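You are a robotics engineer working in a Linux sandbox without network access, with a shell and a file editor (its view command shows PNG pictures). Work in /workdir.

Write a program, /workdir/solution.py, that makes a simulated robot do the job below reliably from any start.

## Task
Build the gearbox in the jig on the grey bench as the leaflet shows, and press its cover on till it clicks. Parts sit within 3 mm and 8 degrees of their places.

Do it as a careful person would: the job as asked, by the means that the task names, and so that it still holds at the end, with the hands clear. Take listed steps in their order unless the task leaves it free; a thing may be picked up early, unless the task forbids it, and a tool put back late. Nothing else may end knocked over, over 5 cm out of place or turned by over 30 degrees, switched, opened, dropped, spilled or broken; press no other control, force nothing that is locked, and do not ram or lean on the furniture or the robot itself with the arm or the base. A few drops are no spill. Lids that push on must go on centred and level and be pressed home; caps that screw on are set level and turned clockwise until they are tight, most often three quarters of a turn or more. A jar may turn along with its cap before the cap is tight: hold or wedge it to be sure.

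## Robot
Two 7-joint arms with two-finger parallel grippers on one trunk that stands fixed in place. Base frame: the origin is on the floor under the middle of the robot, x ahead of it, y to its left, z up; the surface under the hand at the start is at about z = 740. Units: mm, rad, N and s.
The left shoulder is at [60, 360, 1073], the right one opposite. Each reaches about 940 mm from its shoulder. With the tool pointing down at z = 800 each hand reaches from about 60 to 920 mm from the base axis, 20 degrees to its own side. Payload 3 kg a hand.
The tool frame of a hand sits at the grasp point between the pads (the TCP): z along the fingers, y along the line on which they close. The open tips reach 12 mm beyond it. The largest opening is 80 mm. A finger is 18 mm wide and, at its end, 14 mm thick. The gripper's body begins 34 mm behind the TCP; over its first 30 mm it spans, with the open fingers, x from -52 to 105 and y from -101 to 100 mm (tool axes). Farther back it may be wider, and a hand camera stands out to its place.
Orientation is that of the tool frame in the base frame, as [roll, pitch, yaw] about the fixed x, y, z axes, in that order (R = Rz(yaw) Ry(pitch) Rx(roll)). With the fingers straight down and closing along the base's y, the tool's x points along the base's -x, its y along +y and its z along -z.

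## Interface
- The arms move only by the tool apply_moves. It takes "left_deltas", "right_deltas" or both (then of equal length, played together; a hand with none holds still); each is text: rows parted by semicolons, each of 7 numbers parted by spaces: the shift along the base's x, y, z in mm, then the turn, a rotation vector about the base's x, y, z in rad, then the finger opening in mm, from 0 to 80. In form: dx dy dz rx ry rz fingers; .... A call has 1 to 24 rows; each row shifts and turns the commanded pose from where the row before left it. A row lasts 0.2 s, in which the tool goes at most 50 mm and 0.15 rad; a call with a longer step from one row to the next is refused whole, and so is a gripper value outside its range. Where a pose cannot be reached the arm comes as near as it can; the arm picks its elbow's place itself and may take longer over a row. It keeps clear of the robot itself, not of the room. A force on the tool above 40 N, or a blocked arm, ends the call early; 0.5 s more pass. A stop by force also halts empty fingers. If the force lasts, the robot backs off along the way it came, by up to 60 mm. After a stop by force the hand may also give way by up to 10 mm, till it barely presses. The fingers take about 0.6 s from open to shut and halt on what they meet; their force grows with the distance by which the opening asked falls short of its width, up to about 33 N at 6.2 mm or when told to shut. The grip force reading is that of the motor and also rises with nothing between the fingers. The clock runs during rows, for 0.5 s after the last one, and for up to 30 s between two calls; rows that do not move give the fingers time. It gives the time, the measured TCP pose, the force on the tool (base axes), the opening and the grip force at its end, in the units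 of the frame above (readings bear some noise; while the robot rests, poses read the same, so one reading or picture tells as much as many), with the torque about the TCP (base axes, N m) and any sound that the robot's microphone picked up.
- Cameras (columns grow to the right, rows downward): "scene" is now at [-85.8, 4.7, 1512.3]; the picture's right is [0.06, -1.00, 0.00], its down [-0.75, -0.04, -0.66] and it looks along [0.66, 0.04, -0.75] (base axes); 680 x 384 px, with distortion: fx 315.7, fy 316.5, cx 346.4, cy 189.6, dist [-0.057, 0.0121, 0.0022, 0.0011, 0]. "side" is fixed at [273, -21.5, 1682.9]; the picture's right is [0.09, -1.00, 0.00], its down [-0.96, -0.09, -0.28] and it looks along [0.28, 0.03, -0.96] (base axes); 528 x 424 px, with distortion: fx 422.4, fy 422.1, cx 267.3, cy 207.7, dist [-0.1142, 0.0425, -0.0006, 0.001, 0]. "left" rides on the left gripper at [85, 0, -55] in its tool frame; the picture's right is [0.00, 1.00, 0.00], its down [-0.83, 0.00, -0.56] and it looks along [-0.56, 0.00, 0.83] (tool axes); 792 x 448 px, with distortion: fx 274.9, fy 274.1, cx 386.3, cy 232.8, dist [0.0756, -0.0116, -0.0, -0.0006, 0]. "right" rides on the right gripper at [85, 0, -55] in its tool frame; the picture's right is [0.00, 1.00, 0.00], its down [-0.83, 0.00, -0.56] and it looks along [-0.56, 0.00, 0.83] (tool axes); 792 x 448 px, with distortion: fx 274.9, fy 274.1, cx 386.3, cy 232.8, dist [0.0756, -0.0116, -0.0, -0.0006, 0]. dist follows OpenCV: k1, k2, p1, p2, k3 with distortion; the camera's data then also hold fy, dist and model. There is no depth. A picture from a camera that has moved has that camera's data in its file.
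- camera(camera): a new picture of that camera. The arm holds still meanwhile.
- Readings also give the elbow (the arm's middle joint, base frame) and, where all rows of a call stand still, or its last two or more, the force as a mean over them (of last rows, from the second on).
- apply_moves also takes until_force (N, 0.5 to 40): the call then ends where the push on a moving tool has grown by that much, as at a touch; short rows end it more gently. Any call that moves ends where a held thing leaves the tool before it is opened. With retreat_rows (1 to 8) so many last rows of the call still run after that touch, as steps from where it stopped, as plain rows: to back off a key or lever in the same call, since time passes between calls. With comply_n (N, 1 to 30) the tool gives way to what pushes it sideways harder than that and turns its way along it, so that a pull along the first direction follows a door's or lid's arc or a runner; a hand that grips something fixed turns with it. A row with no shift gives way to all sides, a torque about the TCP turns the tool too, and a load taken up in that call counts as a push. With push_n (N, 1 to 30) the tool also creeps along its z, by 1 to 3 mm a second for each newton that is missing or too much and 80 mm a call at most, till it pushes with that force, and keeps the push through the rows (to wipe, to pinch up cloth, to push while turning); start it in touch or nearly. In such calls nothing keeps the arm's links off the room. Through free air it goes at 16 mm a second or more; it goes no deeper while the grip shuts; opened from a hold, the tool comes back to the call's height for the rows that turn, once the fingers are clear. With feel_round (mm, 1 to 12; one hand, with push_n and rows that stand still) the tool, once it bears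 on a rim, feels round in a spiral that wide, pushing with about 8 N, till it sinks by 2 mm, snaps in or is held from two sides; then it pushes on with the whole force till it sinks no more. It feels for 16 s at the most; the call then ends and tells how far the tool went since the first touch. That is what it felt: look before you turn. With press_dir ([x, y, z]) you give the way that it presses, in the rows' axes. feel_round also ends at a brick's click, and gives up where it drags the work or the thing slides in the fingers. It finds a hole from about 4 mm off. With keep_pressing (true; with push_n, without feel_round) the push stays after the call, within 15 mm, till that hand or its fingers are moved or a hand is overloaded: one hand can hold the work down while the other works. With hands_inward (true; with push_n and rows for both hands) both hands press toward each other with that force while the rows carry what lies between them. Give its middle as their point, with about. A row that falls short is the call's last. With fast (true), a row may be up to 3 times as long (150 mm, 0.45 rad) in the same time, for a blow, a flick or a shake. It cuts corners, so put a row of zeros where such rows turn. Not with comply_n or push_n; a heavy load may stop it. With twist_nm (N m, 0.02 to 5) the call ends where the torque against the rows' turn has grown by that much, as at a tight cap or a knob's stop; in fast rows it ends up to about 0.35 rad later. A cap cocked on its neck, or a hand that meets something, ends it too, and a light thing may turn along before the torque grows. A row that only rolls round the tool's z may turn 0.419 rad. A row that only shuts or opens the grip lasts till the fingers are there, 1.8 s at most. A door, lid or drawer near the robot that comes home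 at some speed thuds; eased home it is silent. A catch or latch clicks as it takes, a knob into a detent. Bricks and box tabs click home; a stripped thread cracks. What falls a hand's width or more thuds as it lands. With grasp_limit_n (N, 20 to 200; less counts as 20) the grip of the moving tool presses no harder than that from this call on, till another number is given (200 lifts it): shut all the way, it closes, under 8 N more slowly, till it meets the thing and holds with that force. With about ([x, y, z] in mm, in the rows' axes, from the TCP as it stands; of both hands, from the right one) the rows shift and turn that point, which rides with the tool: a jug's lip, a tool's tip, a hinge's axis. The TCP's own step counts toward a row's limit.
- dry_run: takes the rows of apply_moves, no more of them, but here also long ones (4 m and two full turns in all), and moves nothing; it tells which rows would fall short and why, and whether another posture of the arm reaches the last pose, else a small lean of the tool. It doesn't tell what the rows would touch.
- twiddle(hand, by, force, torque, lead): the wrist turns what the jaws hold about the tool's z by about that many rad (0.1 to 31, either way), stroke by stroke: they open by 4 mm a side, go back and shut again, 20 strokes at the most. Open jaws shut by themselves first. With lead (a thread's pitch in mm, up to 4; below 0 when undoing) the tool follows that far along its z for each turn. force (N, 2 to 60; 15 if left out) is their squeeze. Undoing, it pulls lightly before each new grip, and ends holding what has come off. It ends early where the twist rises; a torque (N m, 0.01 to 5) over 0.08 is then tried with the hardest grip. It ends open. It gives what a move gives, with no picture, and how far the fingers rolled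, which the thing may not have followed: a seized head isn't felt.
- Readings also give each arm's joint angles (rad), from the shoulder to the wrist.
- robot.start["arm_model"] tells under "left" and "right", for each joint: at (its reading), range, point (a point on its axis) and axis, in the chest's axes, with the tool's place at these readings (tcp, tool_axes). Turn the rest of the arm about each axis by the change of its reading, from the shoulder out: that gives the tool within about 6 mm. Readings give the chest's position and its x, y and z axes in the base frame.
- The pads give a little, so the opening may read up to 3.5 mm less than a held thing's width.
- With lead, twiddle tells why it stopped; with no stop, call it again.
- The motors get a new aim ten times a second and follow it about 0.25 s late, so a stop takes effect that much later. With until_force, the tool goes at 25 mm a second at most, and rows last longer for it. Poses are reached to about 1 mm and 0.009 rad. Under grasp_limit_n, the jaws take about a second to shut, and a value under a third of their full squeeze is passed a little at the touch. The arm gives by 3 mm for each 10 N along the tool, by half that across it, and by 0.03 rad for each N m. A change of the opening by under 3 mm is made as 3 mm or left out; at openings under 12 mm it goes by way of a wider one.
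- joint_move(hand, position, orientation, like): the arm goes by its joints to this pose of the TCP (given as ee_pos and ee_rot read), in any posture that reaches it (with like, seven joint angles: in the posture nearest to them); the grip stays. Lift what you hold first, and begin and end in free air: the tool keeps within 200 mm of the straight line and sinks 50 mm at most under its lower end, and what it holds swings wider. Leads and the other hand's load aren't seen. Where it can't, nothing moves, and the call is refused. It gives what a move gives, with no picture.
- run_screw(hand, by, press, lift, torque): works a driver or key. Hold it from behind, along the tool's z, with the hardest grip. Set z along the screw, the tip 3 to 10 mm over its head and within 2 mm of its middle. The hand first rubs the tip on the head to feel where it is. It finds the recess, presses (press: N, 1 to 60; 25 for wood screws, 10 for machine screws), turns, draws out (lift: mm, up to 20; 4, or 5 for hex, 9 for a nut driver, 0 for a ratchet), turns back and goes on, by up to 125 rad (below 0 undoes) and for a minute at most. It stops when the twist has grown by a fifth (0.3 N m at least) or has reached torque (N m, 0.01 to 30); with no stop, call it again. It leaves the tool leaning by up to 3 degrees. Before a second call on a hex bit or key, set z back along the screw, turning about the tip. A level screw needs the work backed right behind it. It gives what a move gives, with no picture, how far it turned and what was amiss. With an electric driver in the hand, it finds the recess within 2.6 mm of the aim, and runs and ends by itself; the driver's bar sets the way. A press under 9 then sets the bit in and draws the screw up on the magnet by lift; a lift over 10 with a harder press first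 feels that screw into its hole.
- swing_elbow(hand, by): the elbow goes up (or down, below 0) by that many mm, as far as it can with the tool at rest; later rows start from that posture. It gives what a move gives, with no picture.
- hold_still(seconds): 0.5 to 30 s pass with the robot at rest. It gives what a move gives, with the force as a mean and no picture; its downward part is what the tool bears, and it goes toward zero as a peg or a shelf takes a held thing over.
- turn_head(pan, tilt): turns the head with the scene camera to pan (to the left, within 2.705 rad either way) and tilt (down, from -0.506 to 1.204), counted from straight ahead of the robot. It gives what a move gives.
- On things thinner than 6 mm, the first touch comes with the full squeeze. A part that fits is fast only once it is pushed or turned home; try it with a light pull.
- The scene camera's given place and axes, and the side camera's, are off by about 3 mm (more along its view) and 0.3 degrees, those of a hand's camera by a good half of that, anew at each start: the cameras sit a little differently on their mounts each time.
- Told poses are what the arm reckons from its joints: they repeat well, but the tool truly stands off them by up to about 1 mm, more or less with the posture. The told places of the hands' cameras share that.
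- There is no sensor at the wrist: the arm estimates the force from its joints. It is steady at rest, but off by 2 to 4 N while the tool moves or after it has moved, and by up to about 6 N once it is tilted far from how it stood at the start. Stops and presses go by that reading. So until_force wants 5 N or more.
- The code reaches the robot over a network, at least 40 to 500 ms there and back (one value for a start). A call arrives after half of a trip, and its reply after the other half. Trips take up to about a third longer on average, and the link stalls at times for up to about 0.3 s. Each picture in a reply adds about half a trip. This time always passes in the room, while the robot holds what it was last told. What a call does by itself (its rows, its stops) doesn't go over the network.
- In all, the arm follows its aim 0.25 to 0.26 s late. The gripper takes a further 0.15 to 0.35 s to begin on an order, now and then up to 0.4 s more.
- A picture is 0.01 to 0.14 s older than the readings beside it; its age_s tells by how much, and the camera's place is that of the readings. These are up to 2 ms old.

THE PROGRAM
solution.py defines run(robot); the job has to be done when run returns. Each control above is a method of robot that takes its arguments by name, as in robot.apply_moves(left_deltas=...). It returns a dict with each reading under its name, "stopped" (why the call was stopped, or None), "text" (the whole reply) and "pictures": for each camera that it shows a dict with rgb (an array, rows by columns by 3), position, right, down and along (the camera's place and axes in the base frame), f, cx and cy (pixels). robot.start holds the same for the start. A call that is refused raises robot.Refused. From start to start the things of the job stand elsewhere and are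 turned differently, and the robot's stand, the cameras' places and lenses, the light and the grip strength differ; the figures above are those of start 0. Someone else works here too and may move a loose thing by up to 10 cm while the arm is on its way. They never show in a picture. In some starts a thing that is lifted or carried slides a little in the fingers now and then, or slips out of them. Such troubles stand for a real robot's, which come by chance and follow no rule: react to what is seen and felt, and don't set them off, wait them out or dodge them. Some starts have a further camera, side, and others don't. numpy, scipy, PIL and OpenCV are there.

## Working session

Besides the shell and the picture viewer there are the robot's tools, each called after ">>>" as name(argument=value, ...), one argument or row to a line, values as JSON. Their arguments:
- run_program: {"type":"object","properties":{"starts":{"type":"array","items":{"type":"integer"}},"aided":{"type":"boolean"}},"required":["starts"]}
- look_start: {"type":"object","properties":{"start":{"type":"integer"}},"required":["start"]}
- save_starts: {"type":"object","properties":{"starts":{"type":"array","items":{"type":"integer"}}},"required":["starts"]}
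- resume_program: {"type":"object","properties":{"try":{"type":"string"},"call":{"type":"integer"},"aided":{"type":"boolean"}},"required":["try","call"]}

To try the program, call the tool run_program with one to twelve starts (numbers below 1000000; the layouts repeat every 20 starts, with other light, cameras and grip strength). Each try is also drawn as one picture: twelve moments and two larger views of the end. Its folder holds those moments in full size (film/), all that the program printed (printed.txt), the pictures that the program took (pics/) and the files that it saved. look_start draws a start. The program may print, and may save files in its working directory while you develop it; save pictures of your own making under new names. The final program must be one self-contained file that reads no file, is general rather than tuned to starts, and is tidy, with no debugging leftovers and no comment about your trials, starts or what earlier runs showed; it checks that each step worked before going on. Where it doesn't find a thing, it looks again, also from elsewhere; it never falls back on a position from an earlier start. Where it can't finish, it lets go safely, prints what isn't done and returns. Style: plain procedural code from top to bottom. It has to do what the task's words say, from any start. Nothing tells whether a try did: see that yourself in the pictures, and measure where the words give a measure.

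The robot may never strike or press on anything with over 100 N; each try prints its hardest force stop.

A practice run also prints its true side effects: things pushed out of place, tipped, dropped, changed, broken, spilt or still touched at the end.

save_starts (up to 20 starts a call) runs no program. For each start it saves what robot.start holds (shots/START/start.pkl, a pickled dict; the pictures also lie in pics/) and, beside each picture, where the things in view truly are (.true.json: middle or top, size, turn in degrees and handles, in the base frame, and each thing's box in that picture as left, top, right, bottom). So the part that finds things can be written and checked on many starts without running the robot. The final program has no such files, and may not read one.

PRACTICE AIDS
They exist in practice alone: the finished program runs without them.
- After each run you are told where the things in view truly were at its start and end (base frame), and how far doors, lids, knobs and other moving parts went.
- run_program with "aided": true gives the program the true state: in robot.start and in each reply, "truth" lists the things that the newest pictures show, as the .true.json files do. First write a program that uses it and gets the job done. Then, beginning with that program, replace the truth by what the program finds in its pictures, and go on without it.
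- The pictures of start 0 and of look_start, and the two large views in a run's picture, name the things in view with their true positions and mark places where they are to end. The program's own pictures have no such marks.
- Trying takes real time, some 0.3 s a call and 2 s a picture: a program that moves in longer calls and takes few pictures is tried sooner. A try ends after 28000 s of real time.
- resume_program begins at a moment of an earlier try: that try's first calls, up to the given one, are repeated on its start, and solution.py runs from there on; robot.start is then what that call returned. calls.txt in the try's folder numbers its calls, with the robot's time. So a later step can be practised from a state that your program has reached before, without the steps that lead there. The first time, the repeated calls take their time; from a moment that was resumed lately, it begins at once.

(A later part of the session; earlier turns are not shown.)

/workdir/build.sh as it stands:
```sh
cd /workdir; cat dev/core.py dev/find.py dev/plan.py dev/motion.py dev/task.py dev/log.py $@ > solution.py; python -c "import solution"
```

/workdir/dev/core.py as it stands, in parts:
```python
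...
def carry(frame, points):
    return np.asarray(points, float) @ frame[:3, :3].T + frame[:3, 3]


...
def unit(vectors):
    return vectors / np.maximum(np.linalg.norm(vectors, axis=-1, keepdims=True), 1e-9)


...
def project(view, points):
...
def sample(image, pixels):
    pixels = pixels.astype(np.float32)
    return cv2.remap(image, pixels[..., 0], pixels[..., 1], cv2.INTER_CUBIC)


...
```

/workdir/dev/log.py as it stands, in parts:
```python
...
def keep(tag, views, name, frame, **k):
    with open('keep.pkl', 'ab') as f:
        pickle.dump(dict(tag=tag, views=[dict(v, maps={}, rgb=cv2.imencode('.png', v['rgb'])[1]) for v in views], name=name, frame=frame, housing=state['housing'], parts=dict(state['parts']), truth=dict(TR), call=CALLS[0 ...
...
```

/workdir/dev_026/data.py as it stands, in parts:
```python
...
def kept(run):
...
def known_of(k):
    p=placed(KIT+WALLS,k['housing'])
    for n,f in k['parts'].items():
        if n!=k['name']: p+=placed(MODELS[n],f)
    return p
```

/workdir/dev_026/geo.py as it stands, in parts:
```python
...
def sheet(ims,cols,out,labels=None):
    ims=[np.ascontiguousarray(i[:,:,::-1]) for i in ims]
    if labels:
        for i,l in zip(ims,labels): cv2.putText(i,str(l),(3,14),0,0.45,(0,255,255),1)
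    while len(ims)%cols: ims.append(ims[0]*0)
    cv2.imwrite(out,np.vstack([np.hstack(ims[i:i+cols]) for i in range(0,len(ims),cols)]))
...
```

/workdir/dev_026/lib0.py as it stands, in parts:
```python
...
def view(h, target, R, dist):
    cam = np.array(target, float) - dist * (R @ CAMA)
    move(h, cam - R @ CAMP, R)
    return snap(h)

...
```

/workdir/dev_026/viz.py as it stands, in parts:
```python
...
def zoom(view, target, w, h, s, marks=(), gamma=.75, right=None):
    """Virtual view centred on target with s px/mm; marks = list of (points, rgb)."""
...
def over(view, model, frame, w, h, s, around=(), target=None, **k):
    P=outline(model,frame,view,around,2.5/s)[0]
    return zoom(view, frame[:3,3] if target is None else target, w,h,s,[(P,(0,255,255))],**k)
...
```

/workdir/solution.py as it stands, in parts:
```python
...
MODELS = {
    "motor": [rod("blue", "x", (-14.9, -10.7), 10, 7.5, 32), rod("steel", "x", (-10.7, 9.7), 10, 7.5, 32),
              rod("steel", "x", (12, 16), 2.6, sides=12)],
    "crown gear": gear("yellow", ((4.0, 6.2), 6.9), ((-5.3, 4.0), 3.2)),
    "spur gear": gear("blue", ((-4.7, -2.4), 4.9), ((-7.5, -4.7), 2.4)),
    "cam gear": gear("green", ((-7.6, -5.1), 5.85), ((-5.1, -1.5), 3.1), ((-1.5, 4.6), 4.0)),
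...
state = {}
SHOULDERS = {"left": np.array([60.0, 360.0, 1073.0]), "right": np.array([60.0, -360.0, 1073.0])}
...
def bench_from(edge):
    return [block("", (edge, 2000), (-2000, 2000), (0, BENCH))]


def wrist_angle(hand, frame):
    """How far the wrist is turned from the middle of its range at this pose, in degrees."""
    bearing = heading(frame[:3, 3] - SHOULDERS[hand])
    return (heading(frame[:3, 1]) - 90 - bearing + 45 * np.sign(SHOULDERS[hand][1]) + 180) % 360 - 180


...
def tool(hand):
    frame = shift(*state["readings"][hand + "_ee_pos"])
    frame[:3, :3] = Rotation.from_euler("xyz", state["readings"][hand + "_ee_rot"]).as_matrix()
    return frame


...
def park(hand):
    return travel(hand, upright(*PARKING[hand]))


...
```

```bash
cd /workdir; cp solution.py /tmp/solution_keep.py; cat > dev/x.py <<'E'
def run(robot):
    state.clear()
    state.update(robot=robot, readings=robot.start, gap={"left": 80.0, "right": 80.0}, mount={}, parts={}, leaflets=[],
                 bench=bench_from(100), clutter=[], doubts=[], measured_by=None, hand="left", sounds="", random=np.random.default_rng(0))
    state["readings"] = robot.hold_still(seconds=0.5)
    state["aim"] = {hand: tool(hand) for hand in SHOULDERS}
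    def show():
        r = state['readings']; print(r['right_ee_pos'], r['right_ee_rot'], r['right_joint angles'], r['right_elbow'], wrist_angle('right', tool('right')), r['stopped']); print(r['text'][:700])
    show()
    print(park('right')); show()
    print(park('right')); show()
    home = [0.243, 0.045, 0.082, 2.07, -0.003, 1.028, 0.326]
    try:
        state['readings'] = robot.joint_move(hand='right', position=[330, -600, 950], orientation=[np.pi, 0, np.pi], like=home); show()
    except robot.Refused as e: print('refused', e)
E
sh build.sh dev/x.py
```

```text
(no output)
```

>>> resume_program(
  try="029_start40",
  call=55,
  aided=true,
)

```text
start 40: the program ran to its end; ended at 131 s after 4 calls; force stops 0; side effects: none; picture: runs/030_start40/film.png
truly, at the start (base frame, mm): pinion motor middle [470.0, 147.0, 748.0], turned 16.0 degrees; yellow crown gear middle [730.0, 85.0, 745.0], turned -7.0 degrees; blue spur gear middle [575.0, 197.0, 760.0], turned -90.0 degrees; green cam gear middle [575.0, 113.0, 760.0], turned -90.0 degrees; white plunger middle [575.0, -160.0, 757.0], turned 90.0 degrees; black lever middle [560.0, -256.0, 747.0], turned 7.0 degrees; labelled cover middle [715.0, -112.0, 744.0], turned -69.0 degrees; open housing middle [615.0, -20.0, 754.0], turned -90.0 degrees; orange fish middle [730.0, -360.0, 759.0], turned -140.0 degrees; pond disc middle [600.0, -405.0, 754.0], turned -90.0 degrees; orange fish middle [730.0, -404.0, 759.0], turned -90.0 degrees; orange fish middle [730.0, -448.0, 759.0], turned -40.0 degrees; purple fish middle [730.0, -492.0, 759.0], turned -115.0 degrees; gearbox leaflet middle [891.0, 45.0, 873.0], turned -83.0 degrees; purple fish middle [730.0, -536.0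, 759.0], turned -65.0 degrees
truly, at the end (base frame, mm): pinion motor middle [520.0, 155.0, 748.0], turned 17.0 degrees; yellow crown gear middle [730.0, 85.0, 745.0], turned -7.0 degrees; blue spur gear middle [575.0, 197.0, 760.0], turned -90.0 degrees; green cam gear middle [575.0, 113.0, 760.0], turned -90.0 degrees; white plunger middle [575.0, -160.0, 757.0], turned 90.0 degrees; black lever middle [560.0, -256.0, 747.0], turned 7.0 degrees; labelled cover middle [715.0, -112.0, 744.0], turned -69.0 degrees; game tub middle [615.0, -620.0, 755.0], turned -90.0 degrees; game motor middle [566.0, -781.0, 748.0], turned -4.0 degrees; pond disc middle [600.0, -405.0, 754.0], turned -90.0 degrees; purple fish middle [730.0, -580.0, 759.0], turned -15.0 degrees; purple fish middle [730.0, -536.0, 759.0], turned -65.0 degrees
] [-1.562, 1.045, 1.682, 2.824, -1.29, 1.11, -3.643] [144.1, -628.0, 1239.2] -147.52076935316163 None
t: 123.7
left_ee_pos: [400.5, 499.0, 999.6]
left_ee_rot: [-3.138, -0.003, 3.138]
left_wrist_force: [0.0, -0.2, 0.9]
left_moment: [0.02, -0.11, 0.09]
left_finger_gap: 80.1
left_finger_force: 0.0
left_joint angles: [0.0, -0.492, -0.398, 2.728, -0.236, 0.892, -0.209]
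left_elbow: [-22.0, 391.9, 1386.9]
right_ee_pos: [368.8, -238.9, 881.8]
right_ee_rot: [3.142, 0.0, 1.726]
right_wrist_force: [-0.6, 0.9, 0.3]
right_moment: [-0.01, -0.15, 0.18]
right_finger_gap: 80.1
right_finger_force: 0.0
right_joint angles: [-1.562, 1.045, 1.682, 2.824, -1.29, 1.11, -3.643]
right_elbow: [144.1, -628.0, 1239.2]
right hand out of reach, approached as far as the arm can: row 13 (row 13: the arm would meet the robot
False
[369.0, -238.9, 881.8] [3.142, 0.0, 1.726] [-1.56, 1.045, 1.682, 2.822, -1.29, 1.11, -3.641] [144.9, -628.0, 1239.2] -147.50816353770225 None
t: 124.9
left_ee_pos: [400.5, 498.8, 999.8]
left_ee_rot: [-3.138, -0.003, 3.138]
left_wrist_force: [0.1, -0.3, 1.1]
left_moment: [0.04, -0.12, 0.1]
left_finger_gap: 80.1
left_finger_force: 0.0
left_joint angles: [0.0, -0.492, -0.398, 2.728, -0.236, 0.892, -0.209]
left_elbow: [-22.0, 391.9, 1386.9]
right_ee_pos: [369.0, -238.9, 881.8]
right_ee_rot: [3.142, 0.0, 1.726]
right_wrist_force: [-1.0, -0.1, 0.3]
right_moment: [0.08, -0.2, 0.15]
right_finger_gap: 80.1
right_finger_force: 0.1
right_joint angles: [-1.56, 1.045, 1.682, 2.822, -1.29, 1.11, -3.641]
right_elbow: [144.9, -628.0, 1239.2]
right hand out of reach, approached as far as the arm can: row 1 (row 1: the arm would meet the robot's bo
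[329.8, -600.3, 949.3] [-3.142, 0.003, 3.138] [-0.166, -0.438, -0.62, 2.801, -0.37, 0.738, -0.456] [-19.7, -394.9, 1387.9] -3.515605155844696 None
t: 130.7
left_ee_pos: [400.5, 498.9, 999.7]
left_ee_rot: [-3.138, -0.003, 3.138]
left_wrist_force: [0.8, 0.1, 1.7]
left_moment: [-0.06, -0.06, 0.15]
left_finger_gap: 80.1
left_finger_force: 0.0
left_joint angles: [-0.002, -0.492, -0.4, 2.728, -0.236, 0.892, -0.209]
left_elbow: [-22.0, 391.9, 1386.9]
right_ee_pos: [329.8, -600.3, 949.3]
right_ee_rot: [-3.142, 0.003, 3.138]
right_wrist_force: [-0.4, 0.9, -2.1]
right_moment: [0.01, -0.15, 0.2]
right_finger_gap: 80.1
right_finger_force: 0.0
right_joint angles: [-0.166, -0.438, -0.62, 2.801, -0.37, 0.738, -0.456]
right_elbow: [-19.7, -394.9, 1387.9]
chest position: [0.1, -0.1, 1072.9]
chest axes: [[1.0, -0.0001, -0.0001], [0.0001, 1.0, 0.0001], [
```

```bash
cd /workdir; cp /tmp/solution_keep.py solution.py; grep "look motor\|!!" runs/029_start41/log.txt | cut -c1-170; grep "look plunger" runs/029_start41/log.txt | cut -c1-170; cat > /tmp/v.py <<'E'
import sys; sys.path.insert(0,'/workdir/dev')
from data import *
ims=[];lab=[]
for run,name,sel in (('029_start44','plunger',[0]),('029_start41','motor',[0,1]),('029_start48','motor',[0])):
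    K=[k for k in kept(run) if k['name']==name and k['tag']=='look']
    for i in sel:
        k=K[i]
        for v in k['views']:
            ims.append(over(v,MODELS[name],k['frame'],50,40,6,around=known_of(k),right=v['camera'][:3,0]) if name=='plunger' else zoom(v,k['frame'][:3,3],50,40,6,right=v['camera'][:3,0])); lab.append(f"{run[-2:]} {k['call']}")
sheet(ims,3,labels=lab)
E
python /tmp/v.py
```

```text
  49  100 look motor left ['0.87'] at [694.6  93.  748.3] moved [-0.4  0.3  0.4  0.2 -0.1  1.2] T[ 0.4  0.6 -0.3] y-93 t0 H [665.6 -20.5 760.2]
  82  147 look motor left ['0.66', '0.62'] at [542.8 -20.5 748.2] moved [ 0.2 -0.4 -0.   0.   0.1 -0.3] T[ 0.2  1.1 -0.2] y-90 t0 H [664.8 -20.4 760.9]
  96  167 !! apply_moves {} stopped in row 4 (left hand): the held thing left the tool; the commanded pose is now the measured one None
 107  182 look motor left ['0.08', '0.75'] at [585.8 -49.6 748.1] moved [ 46.7 -14.  -11.6   0.2  -0.2 -67.3] T[ 0.7  0.8 -0.1] y-157 t180 H [664.8 -20.4 760.9]
 114  194 look motor left ['0.73', '0.68'] at [585.8 -49.4 748.5] moved [-0.1 -0.1  0.3  0.2 -0.8  0.2] T[ 0.7  0.6 -0.5] y-157 t180 H [664.8 -20.4 760.9]
 143  240 look motor left ['0.97'] SEAT [ 0.6  0.3 -0.4  0.1 -0.3 -0. ] T[ 0.3  1.4 -0.4] y-90 t180 H [664.4 -20.8 761. ]
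 227  355 !! apply_moves {} stopped in row 11 (left hand): the held thing left the tool; the commanded pose is now the measured one None
 415  638 look motor left ['0.94'] SEAT [ 0.6  0.4 -0.3 -0.4  0.2  0.1] T[ 0.5  1.  -1. ] y-90 t180 H [664.1 -20.5 761.5]
 502  786 !! apply_moves {'until_force': 5} stopped in row 2 (right hand): the force on the tool changed by as much as was asked; the commanded pose now lies on the row's
 514  806 !! apply_moves {'until_force': 5} stopped in row 2 (right hand): the force on the tool changed by as much as was asked; the commanded pose now lies on the row's
 516  810 !! apply_moves {'push_n': 25} None snap
 300  468 look plunger right ['0.85'] at [ 624.9 -159.   756.6] moved [ 1.  -0.4 -0.6 -0.7  2.4 -1.8] T[ 0.1 -1.   0.4] y90 t0 H [664.3 -19.7 760.1]
 329  509 look plunger right ['0.90'] SEAT [-0.5  1.1  0.8 -7.2  0.2 -0.2] T[-0.1  0.2 -1.3] y90 t0 H [664.2 -19.7 760.6]
 443  683 look plunger left ['1.00'] SEAT [-0.2  1.   0.6 -4.4 -0.6 -0. ] T[ 0.2  0.5 -2.2] y90 t0 H [663.8 -20.3 761.6]
```

View /tmp/a.png

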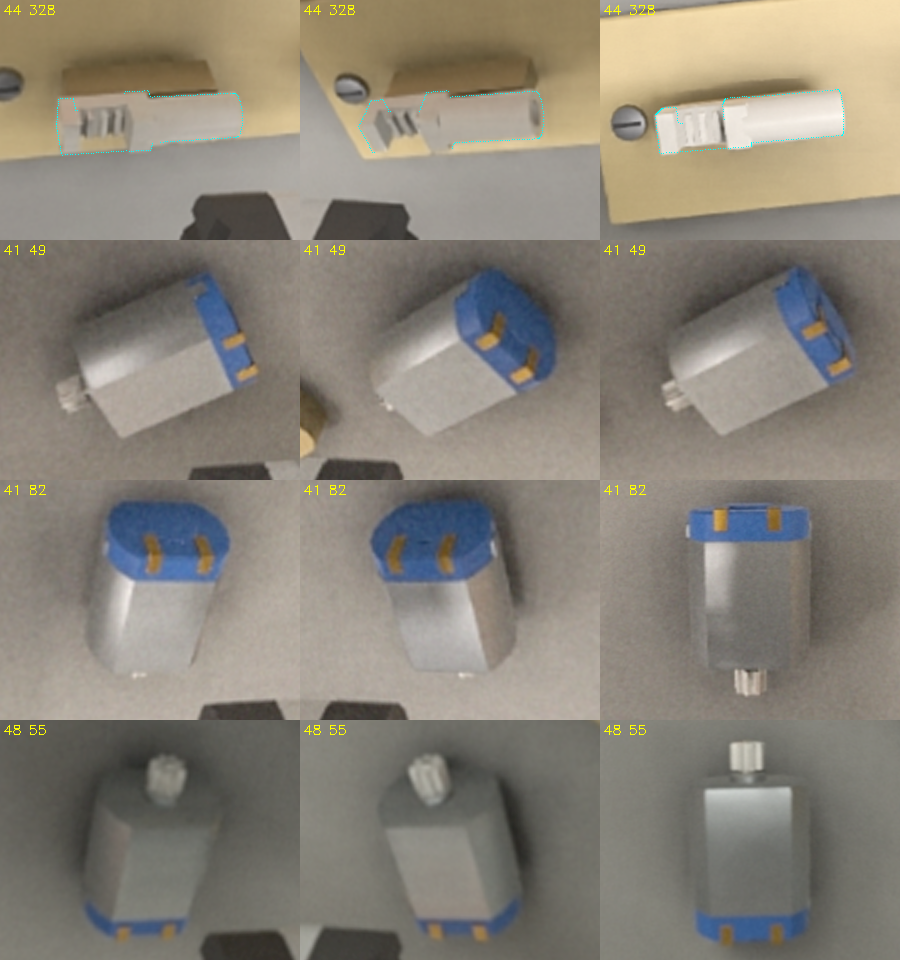

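```bash
cd /workdir; for s in 41; do grep "   hand\|plan\|!!" runs/029_start$s/log.txt | sed 's/ take \[.*//; s/; the comm.*//' | cut -c1-150; done; for s in 40; do grep "   hand\|plan\|!!" runs/029_start$s/log.txt | sed 's/ take \[.*//; s/; the comm.*//' | cut -c1-150 | head -12; done; grep -l "left the tool" runs/*/log.txt
```

```text
  51  100 plan motor left RELAY c17.4 (20, 26)
  54  107    hand [-0.6 -0.3  3.8] [-1.8  2.3 -1.2] 0.64 gap 25.6 T[ 0.4  0.6 -0.3] y-93 t0 
  60  115    hand [-0.   0.5  1.2] [ 0.8 -0.2 -0.1] 0.90 gap 19.0 T[ 0.2  0.5 -0.3] y-94 t2 
  63  120    hand [-0.   0.5  1.6] [ 1.2 -0.3 -0.1] 0.96 gap 19.0 T[ 0.3  1.2 -0.2] y-90 t1 
  84  147 plan motor left seat c1.0 (20, 26)
  87  155    hand [0.3 0.1 1.8] [-0.  -0.8  0.4] 0.73 gap 26.5 T[ 0.2  1.1 -0.2] y-90 t0 
  94  164    hand [0.1 0.3 1.6] [ 0.2 -0.6  0.6] 0.88 gap 18.9 T[-0.2  1.1 -0.2] y-90 t0 
  96  167 !! apply_moves {} stopped in row 4 (left hand): the held thing left the tool
 116  194 plan motor left seat c1.0 (20, 26)
 119  205    hand [-0.4 -0.   2.7] [ 0.3 -0.   1. ] 0.64 gap 26.0 T[ 0.7  0.6 -0.5] y-157 t180 
 124  211    hand [0.9 0.4 2.1] [2.4 0.2 3.8] 0.73 gap 18.9 T[ 0.5 -0.  -0.5] y-157 t179 
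 127  217    hand [-0.   0.3  2.6] [0.3 0.3 0.1] 0.95 gap 18.9 T[-0.2  0.8 -0.7] y-90 t179 Hagain [ 0.1  0.3 -0.1] 0.93
 161  263 plan crown gear left seat c0.9 (2.2, 8.2)
 164  269    hand [ 0.2 -0.5 -0.4] [ 0.6 -0.8  0.7] 0.93 gap 7.3 T[-0.1  0.4 -0.6] y-52 t22 
 172  279    hand [-0.1 -0.  -0.7] [1.4 0.  0.7] 0.91 gap 1.3 T[-0.3  0.3 -0.7] y-51 t22 
 175  285    hand [ 0.   0.2 -0.3] [0.7 0.2 0.8] 0.81 gap 1.1 T[ 0.3  1.1 -1.4] y-90 t12 Hagain [-0.7 -0.   0.1] 0.79
 211  332 plan spur gear left seat c7.1 (2.3, 8.3)
 214  338    hand [-0.  -0.1  0.2] [-0.4 -0.5  0.1] 0.98 gap 9.0 T[ 0.1  0.1 -1.3] y-90 t0 
 225  352    hand [-0.1  0.6 -0.3] [ 1.7 -0.3 -0.7] 0.80 gap 0.8 T[-0.5  0.1 -1.3] y-91 t0 
 227  355 !! apply_moves {} stopped in row 11 (left hand): the held thing left the tool
 254  394 plan cam gear left seat c6.8 (11.7, 17.7)
 257  400    hand [ 0.3 -0.2  0.1] [-0.4 -0.5 -0.1] 0.84 gap 17.6 T[ 0.1  0.5 -0.7] y-90 t0 
 263  408    hand [-0.  -0.2  0.2] [0.6 0.  0.2] 0.20 gap 9.9 T[ 0.1  0.4 -0.7] y-90 t1 
 266  413    hand [-0.1 -1.7  1.3] [-1.9  0.2 -0.2] 0.54 gap 10.2 T[-0.1  0.8 -2.8] y-89 t13 Hagain [0.3 0.1 0.1] 0.62
 302  468 plan plunger right seat c1.5 (7.5, 13.5)
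 305  474    hand [ 0.4 -0.3 -3.4] [4.9 2.1 0.2] 1.00 gap 13.2 T[ 0.1 -1.   0.4] y90 t0 
 311  482    hand [ 0.   0.5 -2.6] [-0.1  1.4  0.3] 0.88 gap 6.4 T[-0.2 -1.   0.4] y90 t1 
 314  487    hand [ 0.   0.7 -3.9] [-0.6 -0.2  0.2] 0.99 gap 6.4 T[-0.2 -1.   0.4] y90 t5 Hagain [ 0.4  0.4 -0.2] 0.98
 340  521 plan lever right RELAY c16.7 (6.4, 12.4)
 343  527    hand [-0.1  0.2  1.9] [-0.5  0.2 -0.1] 0.99 gap 12.9 T[ 0.4 -0.5  0.5] y60 t25 
 350  537    hand [-0.1  0.1  2.2] [-0.3  0.2  0.2] 0.87 gap 5.5 T[-0.3 -0.7  0.5] y60 t24 
 353  544    hand [-0.   0.   2.4] [ 0.2 -0.6  0.3] 0.99 gap 5.5 T[0.6 0.5 0.7] y-29 t24 
 375  578 plan lever left seat c2.0 (6.4, 12.4)
 378  584    hand [-0.2 -0.2  1.7] [-0.1  0.5 -0.2] 0.99 gap 12.5 T[ 0.2  1.  -0.2] y-30 t25 
 388  597    hand [-0.1  0.2  1.6] [-0.2  0.6 -0.2] 0.89 gap 5.5 T[ 0.4  1.3 -0.2] y-30 t25 
 391  603    hand [-0.1  0.1  1.8] [-0.9  0.5 -0.1] 0.90 gap 5.5 T[ 0.2  1.  -0.8] y-90 t1 Hagain [0.2 0.1 0.1] 0.84
 469  741 plan cover right seat c0.0 (24, 30)
 472  747    hand [-0.5 -0.2 -0.6] [ 0.4  0.2 -0.1] 0.97 gap 30.0 T[-0.  -0.8 -0.9] y-90 t0 
 481  759    hand [-0.   0.  -0.2] [ 0.1  0.3 -0.4] 0.96 gap 23.7 T[ 0.6 -0.8  0.1] y-90 t0 
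 484  764    hand [ 0.   0.  -0.1] [ 0.2  0.2 -0.3] 0.96 gap 23.7 T[ 0.6 -1.   0.2] y-90 t0 
 502  786 !! apply_moves {'until_force': 5} stopped in row 2 (right hand): the force on the tool changed by as much as was asked
 514  806 !! apply_moves {'until_force': 5} stopped in row 2 (right hand): the force on the tool changed by as much as was asked
 516  810 !! apply_moves {'push_n': 25} None snap
 107  210 plan motor left seat c1.0 (20, 26)
 110  216    hand [0.8 0.3 2.3] [ 0.  -1.1  0.6] 0.76 gap 26.4 T[-0.1  0.3  0.2] y17 t0 
 114  222    hand [-0.   0.5  2. ] [-0.7 -1.3  0.1] 0.94 gap 18.9 T[-0.1 -0.7  0.3] y17 t1 
 116  224 !! apply_moves {} stopped in row 18 (left hand): the held thing left the tool
 129  246 plan motor left seat c12.0 (20, 26)
 132  252    hand [-0.   0.3  1.4] [ 0.1 -1.4  0. ] 0.99 gap 26.2 T[-0.1  0.1  0.1] y-90 t24 Hagain [-0.5 -0.6  0.3] 0.79
 136  257    hand [ 0.2 -0.4 -0.1] [-2.8 -0.2  0.5] 0.91 gap 18.9 T[0.  0.1 0.1] y-90 t24 Hagain [-1.6 -0.5  0. ] 0.88
 139  263    hand [ 0.2 -0.2  1.8] [-3.  -1.5  0.7] 0.93 gap 18.9 T[-0.   0.5 -0.4] y-90 t4 Hagain [-0.2 -0.6  0.2] 0.88
 177  325 plan crown gear left seat c0.9 (2.2, 8.2)
 180  331    hand [-0.4 -0.2 -1.5] [-0.7 -1.5 -0.8] 0.94 gap 8.8 T[-0.1 -0.6 -0.2] y-7 t22 
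 188  342    hand [-0.3 -0.  -0.7] [-2.1 -0.  -0.8] 0.87 gap 1.1 T[ 0.  -0.6 -0.2] y-8 t20 
 191  349    hand [ 0.  -0.1 -0.6] [-1.9 -0.2  0.3] 0.87 gap 1.1 T[-0.2 -0.6 -0.2] y-90 t12 Hagain [-0.6 -0.   0. ] 0.91
runs/022_start12/log.txt
runs/022_start14/log.txt
runs/026_start21/log.txt
runs/026_start25/log.txt
runs/029_start40/log.txt
runs/029_start41/log.txt
```

```bash
cd /workdir; for r in 022_start12 022_start14 026_start21 026_start25; do echo == $r; grep -B4 -A2 "left the tool" runs/$r/log.txt | sed 's/ take \[.*//; s/; the comm.*//; s/ H \[.*//' | cut -c1-150; done; sed -n '/ 227 /,/ 254 /p' runs/029_start41/log.txt | cut -c1-150
```

```text
== 022_start12
 258  366 look cam gear left ['0.76', '0.70'] at [600.5  31.1 744.5] moved [-0.6  1.3 -4.6 -9.5 -0.2  0.5] T[ 0.5 -0.1 -0.5] y-63 t18
 260  366 plan cam gear left seat c0.3 (12.2, 18.2)
 263  376    hand [0.1 0.1 0.6] [-1.9  0.8 -0.2] 0.57 gap 18.6 T[ 0.5 -0.1 -0.5] y-63 t18 
 268  381    hand [-0.2  0.3 -0.1] [-0.9  0.2  0. ] 0.23 gap 11.2 T[ 0.4 -0.1  0.5] y-63 t20 
 269  381 !! apply_moves {} stopped in row 5 (left hand): the held thing left the tool
 269  383 ..
 278  391 look cam gear left ['0.76', '0.72'] at [601.6  32.1 744.3] moved [-0.3  1.5  0.1 -0.9 -0.1  0.8] T[ 0.4 -0.1  0.7] y-61 t14
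== 022_start14
 109  164 plan crown gear right seat c0.7 (2.2, 8.2)
 112  173    hand [-0.2  0.  -1.2] [ 0.4 -0.9 -0.4] 0.97 gap 8.5 T[ 0.3 -0.1 -0.7] y128 t3 
 119  181    hand [ 0.4 -0.  -0.5] [ 0.  -0.  -0.8] 0.89 gap 1.3 T[-0.1 -0.3  0.3] y127 t1 
 123  189    hand [ 0.2 -0.3 -0.4] [ 0.7  0.  -0.6] 0.78 gap 1.3 T[-0.1 -0.1 -0.4] y-91 t2 Hagain [ 0.   0.2 -0.1] 0.88
 128  194 !! apply_moves {} stopped in row 2 (right hand): the held thing left the tool
 128  195 .. settle ['right'] False
 137  206 look crown gear right ['0.39', '0.87'] SEAT [  1.8  -2.4   0.2 -23.8   2.   -9.6] T[ 0.   0.4 -0. ] y-106 t24
== 026_start21
  49   92 look motor left ['0.85', '0.80'] at [695.   93.6 747.6] moved [-0.7 -0.4 -0.3  0.  -0.2  1.6] T[-0.  -0.1  0.4] y-93 t0
  51   92 plan motor left RELAY c17.0 (31, 37)
  54  102    hand [-0.2  0.1 -0.6] [ 1.4 -0.1 -0.5] 0.87 gap 37.2 T[-0.  -0.1  0.4] y-93 t0 
  58  106    hand [-0.3  0.3 -0.6] [ 2.5  0.3 -0.1] 0.85 gap 30.9 T[0.  0.1 0.4] y-93 t0 
  60  108 !! apply_moves {} stopped in row 3 (left hand): the held thing left the tool
  60  110 .. travel ['left', 'motor'] False
  78  132 look motor left ['0.12', '0.71'] at [694.7  92.5 747.4] moved [-17.4  23.8 -12.5   0.3  -0.    1.6] T[0.3 0.  0.6] y-90 t0
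== 026_start25
 101  165 look crown gear left ['0.95', '0.90'] at [521.3 -62.3 745.3] moved [ 0.1  0.2 -0.1 -1.   0.2  0.4] T[-0.3  0.3 -0.3] y-56 t22
 103  165 plan crown gear left seat c0.3 (2.2, 8.2)
 106  175    hand [-0.2  0.1 -0.1] [1.2 0.6 0.6] 0.93 gap 8.7 T[-0.3  0.3 -0.3] y-56 t22 
 113  183    hand [-0.1  0.1 -1.1] [0.9 0.1 1.2] 0.86 gap 1.2 T[-0.2 -0.5 -0.2] y-56 t20 
 115  185 !! apply_moves {} stopped in row 5 (left hand): the held thing left the tool
 115  186 .. travel ['left', 'crown gear'] False
 126  198 look crown gear left ['0.06', '0.91'] at [537.7 -45.2 744.9] moved [  1.4 -30.7  -9.2  10.1   8.8  33.9] T[-0.7  0.2  0.1] y-52 t41
 227  355 !! apply_moves {} stopped in row 11 (left hand): the held thing left the tool; the commanded pose is now the measured one None
 227  358 .. travel ['left', 'spur gear'] False
 236  371 look spur gear left ['0.91'] SEAT [ 0.  -0.4  0.3  0.3 -0.   0.3] T[ 0.   0.4 -1.4] y-89 t22 H [664.4 -20.4 761.3]
 252  394 look cam gear left ['0.95'] at [624.9 112.5 760.7] moved [-0.1  0.6 -0.1  3.2 -0.   0.1] T[ 0.1  0.5 -0.7] y-90 t0 H [664.3 -20.4 761.1]
 254  394 plan cam gear left seat c6.8 (11.7, 17.7) take [616.3 112.5 771.3] y0 p0 r0 put [656.1 -19.9 777.2] y0 p0 r0 drop 7.5
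```

```bash
cd /workdir; cat > /tmp/v.py <<'E'
import sys,glob,os; sys.path.insert(0,'/workdir/dev')
from data import *
def tabs(view, frame):
    grid = np.stack(np.meshgrid([-14.2,-13.5,-12.8], np.arange(-5.5, 5.6, 0.5), [7.6]), -1)[:, :, 0]
    rgb = sample(view['rgb'].astype(np.float32), project(view, carry(frame, grid)))
    w = ((rgb[...,0]-rgb[...,2])/(rgb[...,0]+rgb[...,2]+1))
    return (np.minimum(w[:6].max(axis=0), w[-6:].max(axis=0)) - w[9:14].mean(axis=0)).max()
for r in sorted(glob.glob('runs/02[2-9]*/keep.pkl')):
    run=r.split('/')[1]
    for k in kept(run):
        if k['name']=='motor' and k['tag']=='look':
            t=k['truth'].get('pinion motor'); F=k['frame']
            if t is None or np.linalg.norm(np.array(t['centre'])-F[:3,3])>3: continue
            print(run,k['call'],'t%d'%t['tilt'],' '.join('%.2f(%.1f)'%(tabs(v,F),unit(v['camera'][:3,3]-F[:3,3])@F[:3,2]) for v in k['views']), end=' | ')
    print()
E
OMP_NUM_THREADS=1 python /tmp/v.py
```

```text
022_start0 55 t0 0.68(0.7) 0.81(0.7) 0.82(0.8) | 022_start0 92 t0 0.80(0.7) 0.81(0.7) 0.89(0.8) | 022_start0 321 t0 0.83(0.7) 0.82(0.7) 0.90(0.8) | 
022_start12 56 t0 1.10(0.7) 1.02(0.7) 1.17(0.8) | 022_start12 86 t0 1.13(0.7) 1.28(0.7) 1.08(0.8) | 022_start12 419 t0 1.13(0.7) 1.23(0.7) 1.07(0.8) | 
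022_start14 55 t0 0.96(0.7) 0.95(0.7) 1.11(0.8) | 022_start14 90 t0 0.94(0.7) 0.95(0.7) 1.00(0.8) | 
022_start5 57 t0 1.02(0.7) 1.01(0.7) 1.10(0.8) | 022_start5 101 t0 1.04(0.7) 1.13(0.7) 0.96(0.8) | 
026_start20 55 t0 0.67(0.7) 0.89(0.7) 0.82(0.8) | 026_start20 88 t21 0.42(0.4) 0.44(0.4) 0.55(0.5) | 
026_start21 49 t0 0.82(0.7) 0.81(0.7) 0.92(0.8) | 026_start21 78 t0 1.10(0.8) 0.99(0.9) 1.01(0.9) | 026_start21 85 t0 0.94(0.7) 1.06(0.7) 1.03(0.8) | 026_start21 116 t0 0.98(0.7) 0.96(0.7) 1.00(0.8) | 026_start21 146 t27 0.01(0.6) 0.01(0.6) 0.01(0.7) | 026_start21 163 t27 0.73(0.9) 0.77(0.9) 0.96(0.9) | 026_start21 192 t23 0.79(0.8) 0.53(0.8) 0.94(0.9) | 026_start21 221 t22 0.65(0.8) 0.71(0.8) 1.03(0.9) | 026_start21 233 t22 0.78(0.4) 0.75(0.4) 1.03(0.5) | 026_start21 244 t22 0.87(0.4) 0.76(0.4) 1.00(0.5) | 026_start21 255 t22 0.82(0.4) 0.74(0.4) 1.02(0.5) | 026_start21 266 t22 0.84(0.4) 0.67(0.4) 1.00(0.5) | 026_start21 277 t22 0.78(0.4) 0.66(0.4) 1.04(0.5) | 026_start21 288 t22 0.81(0.4) 0.79(0.4) 1.00(0.5) | 026_start21 299 t22 0.79(0.4) 0.80(0.4) 1.03(0.5) | 
026_start24 57 t0 0.01(0.5) 0.81(0.6) 0.83(0.6) | 026_start24 64 t0 1.05(0.7) 1.06(0.7) 1.09(0.8) | 026_start24 92 t0 1.01(0.7) 1.12(0.7) 0.99(0.8) | 
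026_start25 57 t0 1.04(0.7) 1.08(0.7) 1.09(0.8) | 026_start25 85 t0 1.08(0.7) 1.08(0.7) 0.98(0.8) | 
026_start26 48 t0 0.94(0.5) 0.95(0.6) 1.01(0.6) | 026_start26 55 t0 1.12(0.7) 1.08(0.7) 1.16(0.8) | 026_start26 89 t0 0.89(0.7) 0.90(0.7) 1.02(0.8) | 026_start26 125 t21 0.31(0.4) 0.38(0.4) 0.54(0.5) | 026_start26 167 t17 1.09(0.8) 1.16(0.9) 1.04(0.9) | 026_start26 200 t16 1.15(0.8) 1.14(0.8) 1.06(0.9) | 026_start26 229 t16 1.09(0.8) 1.18(0.8) 1.07(0.9) | 026_start26 265 t16 1.13(0.8) 1.18(0.8) 1.15(0.9) | 026_start26 277 t16 0.57(0.5) 0.56(0.5) 0.77(0.6) | 026_start26 288 t16 0.59(0.5) 0.62(0.5) 0.74(0.6) | 026_start26 299 t16 0.58(0.5) 0.57(0.5) 0.77(0.6) | 026_start26 310 t16 0.63(0.5) 0.65(0.5) 0.78(0.6) | 026_start26 321 t16 0.63(0.5) 0.64(0.5) 0.79(0.6) | 026_start26 332 t16 0.60(0.5) 0.58(0.5) 0.75(0.6) | 
026_start28 55 t0 0.80(0.7) 0.78(0.7) 0.90(0.8) | 026_start28 83 t19 0.34(0.4) 0.36(0.4) 0.57(0.5) | 026_start28 105 t16 0.42(0.6) 0.45(0.6) 0.57(0.7) | 026_start28 117 t16 1.07(0.8) 1.10(0.8) 0.97(0.9) | 026_start28 147 t17 1.12(0.8) 1.17(0.8) 1.02(0.9) | 026_start28 174 t17 1.11(0.8) 1.17(0.8) 1.04(0.9) | 026_start28 186 t17 0.55(0.5) 0.48(0.5) 0.65(0.6) | 026_start28 197 t17 0.54(0.5) 0.56(0.5) 0.68(0.6) | 026_start28 208 t17 0.50(0.5) 0.53(0.5) 0.66(0.6) | 026_start28 219 t17 0.55(0.5) 0.52(0.5) 0.65(0.6) | 026_start28 230 t17 0.52(0.5) 0.50(0.5) 0.64(0.6) | 026_start28 241 t17 0.52(0.5) 0.52(0.5) 0.65(0.6) | 026_start28 252 t17 0.48(0.5) 0.52(0.5) 0.66(0.6) | 026_start28 263 t17 0.49(0.5) 0.50(0.5) 0.66(0.6) | 


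029_start40 82 t0 1.09(0.7) 0.97(0.7) 1.12(1.0) | 029_start40 104 t0 1.06(0.7) 1.01(0.7) 1.19(1.0) | 029_start40 126 t24 1.00(0.9) 1.04(0.9) 1.06(1.0) | 029_start40 155 t0 1.07(0.7) 1.12(0.7) 1.00(1.0) | 
029_start41 49 t0 0.85(0.7) 0.88(0.7) 1.00(0.8) | 029_start41 82 t0 1.02(0.7) 1.01(0.7) 1.15(1.0) | 029_start41 107 t180 0.04(0.6) 0.03(0.6) 0.04(0.8) | 029_start41 114 t180 0.03(0.7) 0.02(0.7) 0.04(1.0) | 029_start41 143 t180 0.03(0.7) 0.04(0.7) -0.02(1.0) | 029_start41 415 t180 0.01(0.7) 0.04(0.7) -0.02(1.0) | 
029_start44 57 t0 1.06(0.7) 1.07(0.7) 1.08(1.0) | 029_start44 104 t0 1.04(0.7) 1.15(0.7) 1.01(1.0) | 
029_start48 55 t0 0.76(0.7) 0.73(0.7) 1.08(1.0) | 029_start48 83 t0 0.71(0.7) 0.73(0.7) 1.19(1.0) | 029_start48 333 t0 0.70(0.7) 0.72(0.7) 1.19(1.0) | 
```

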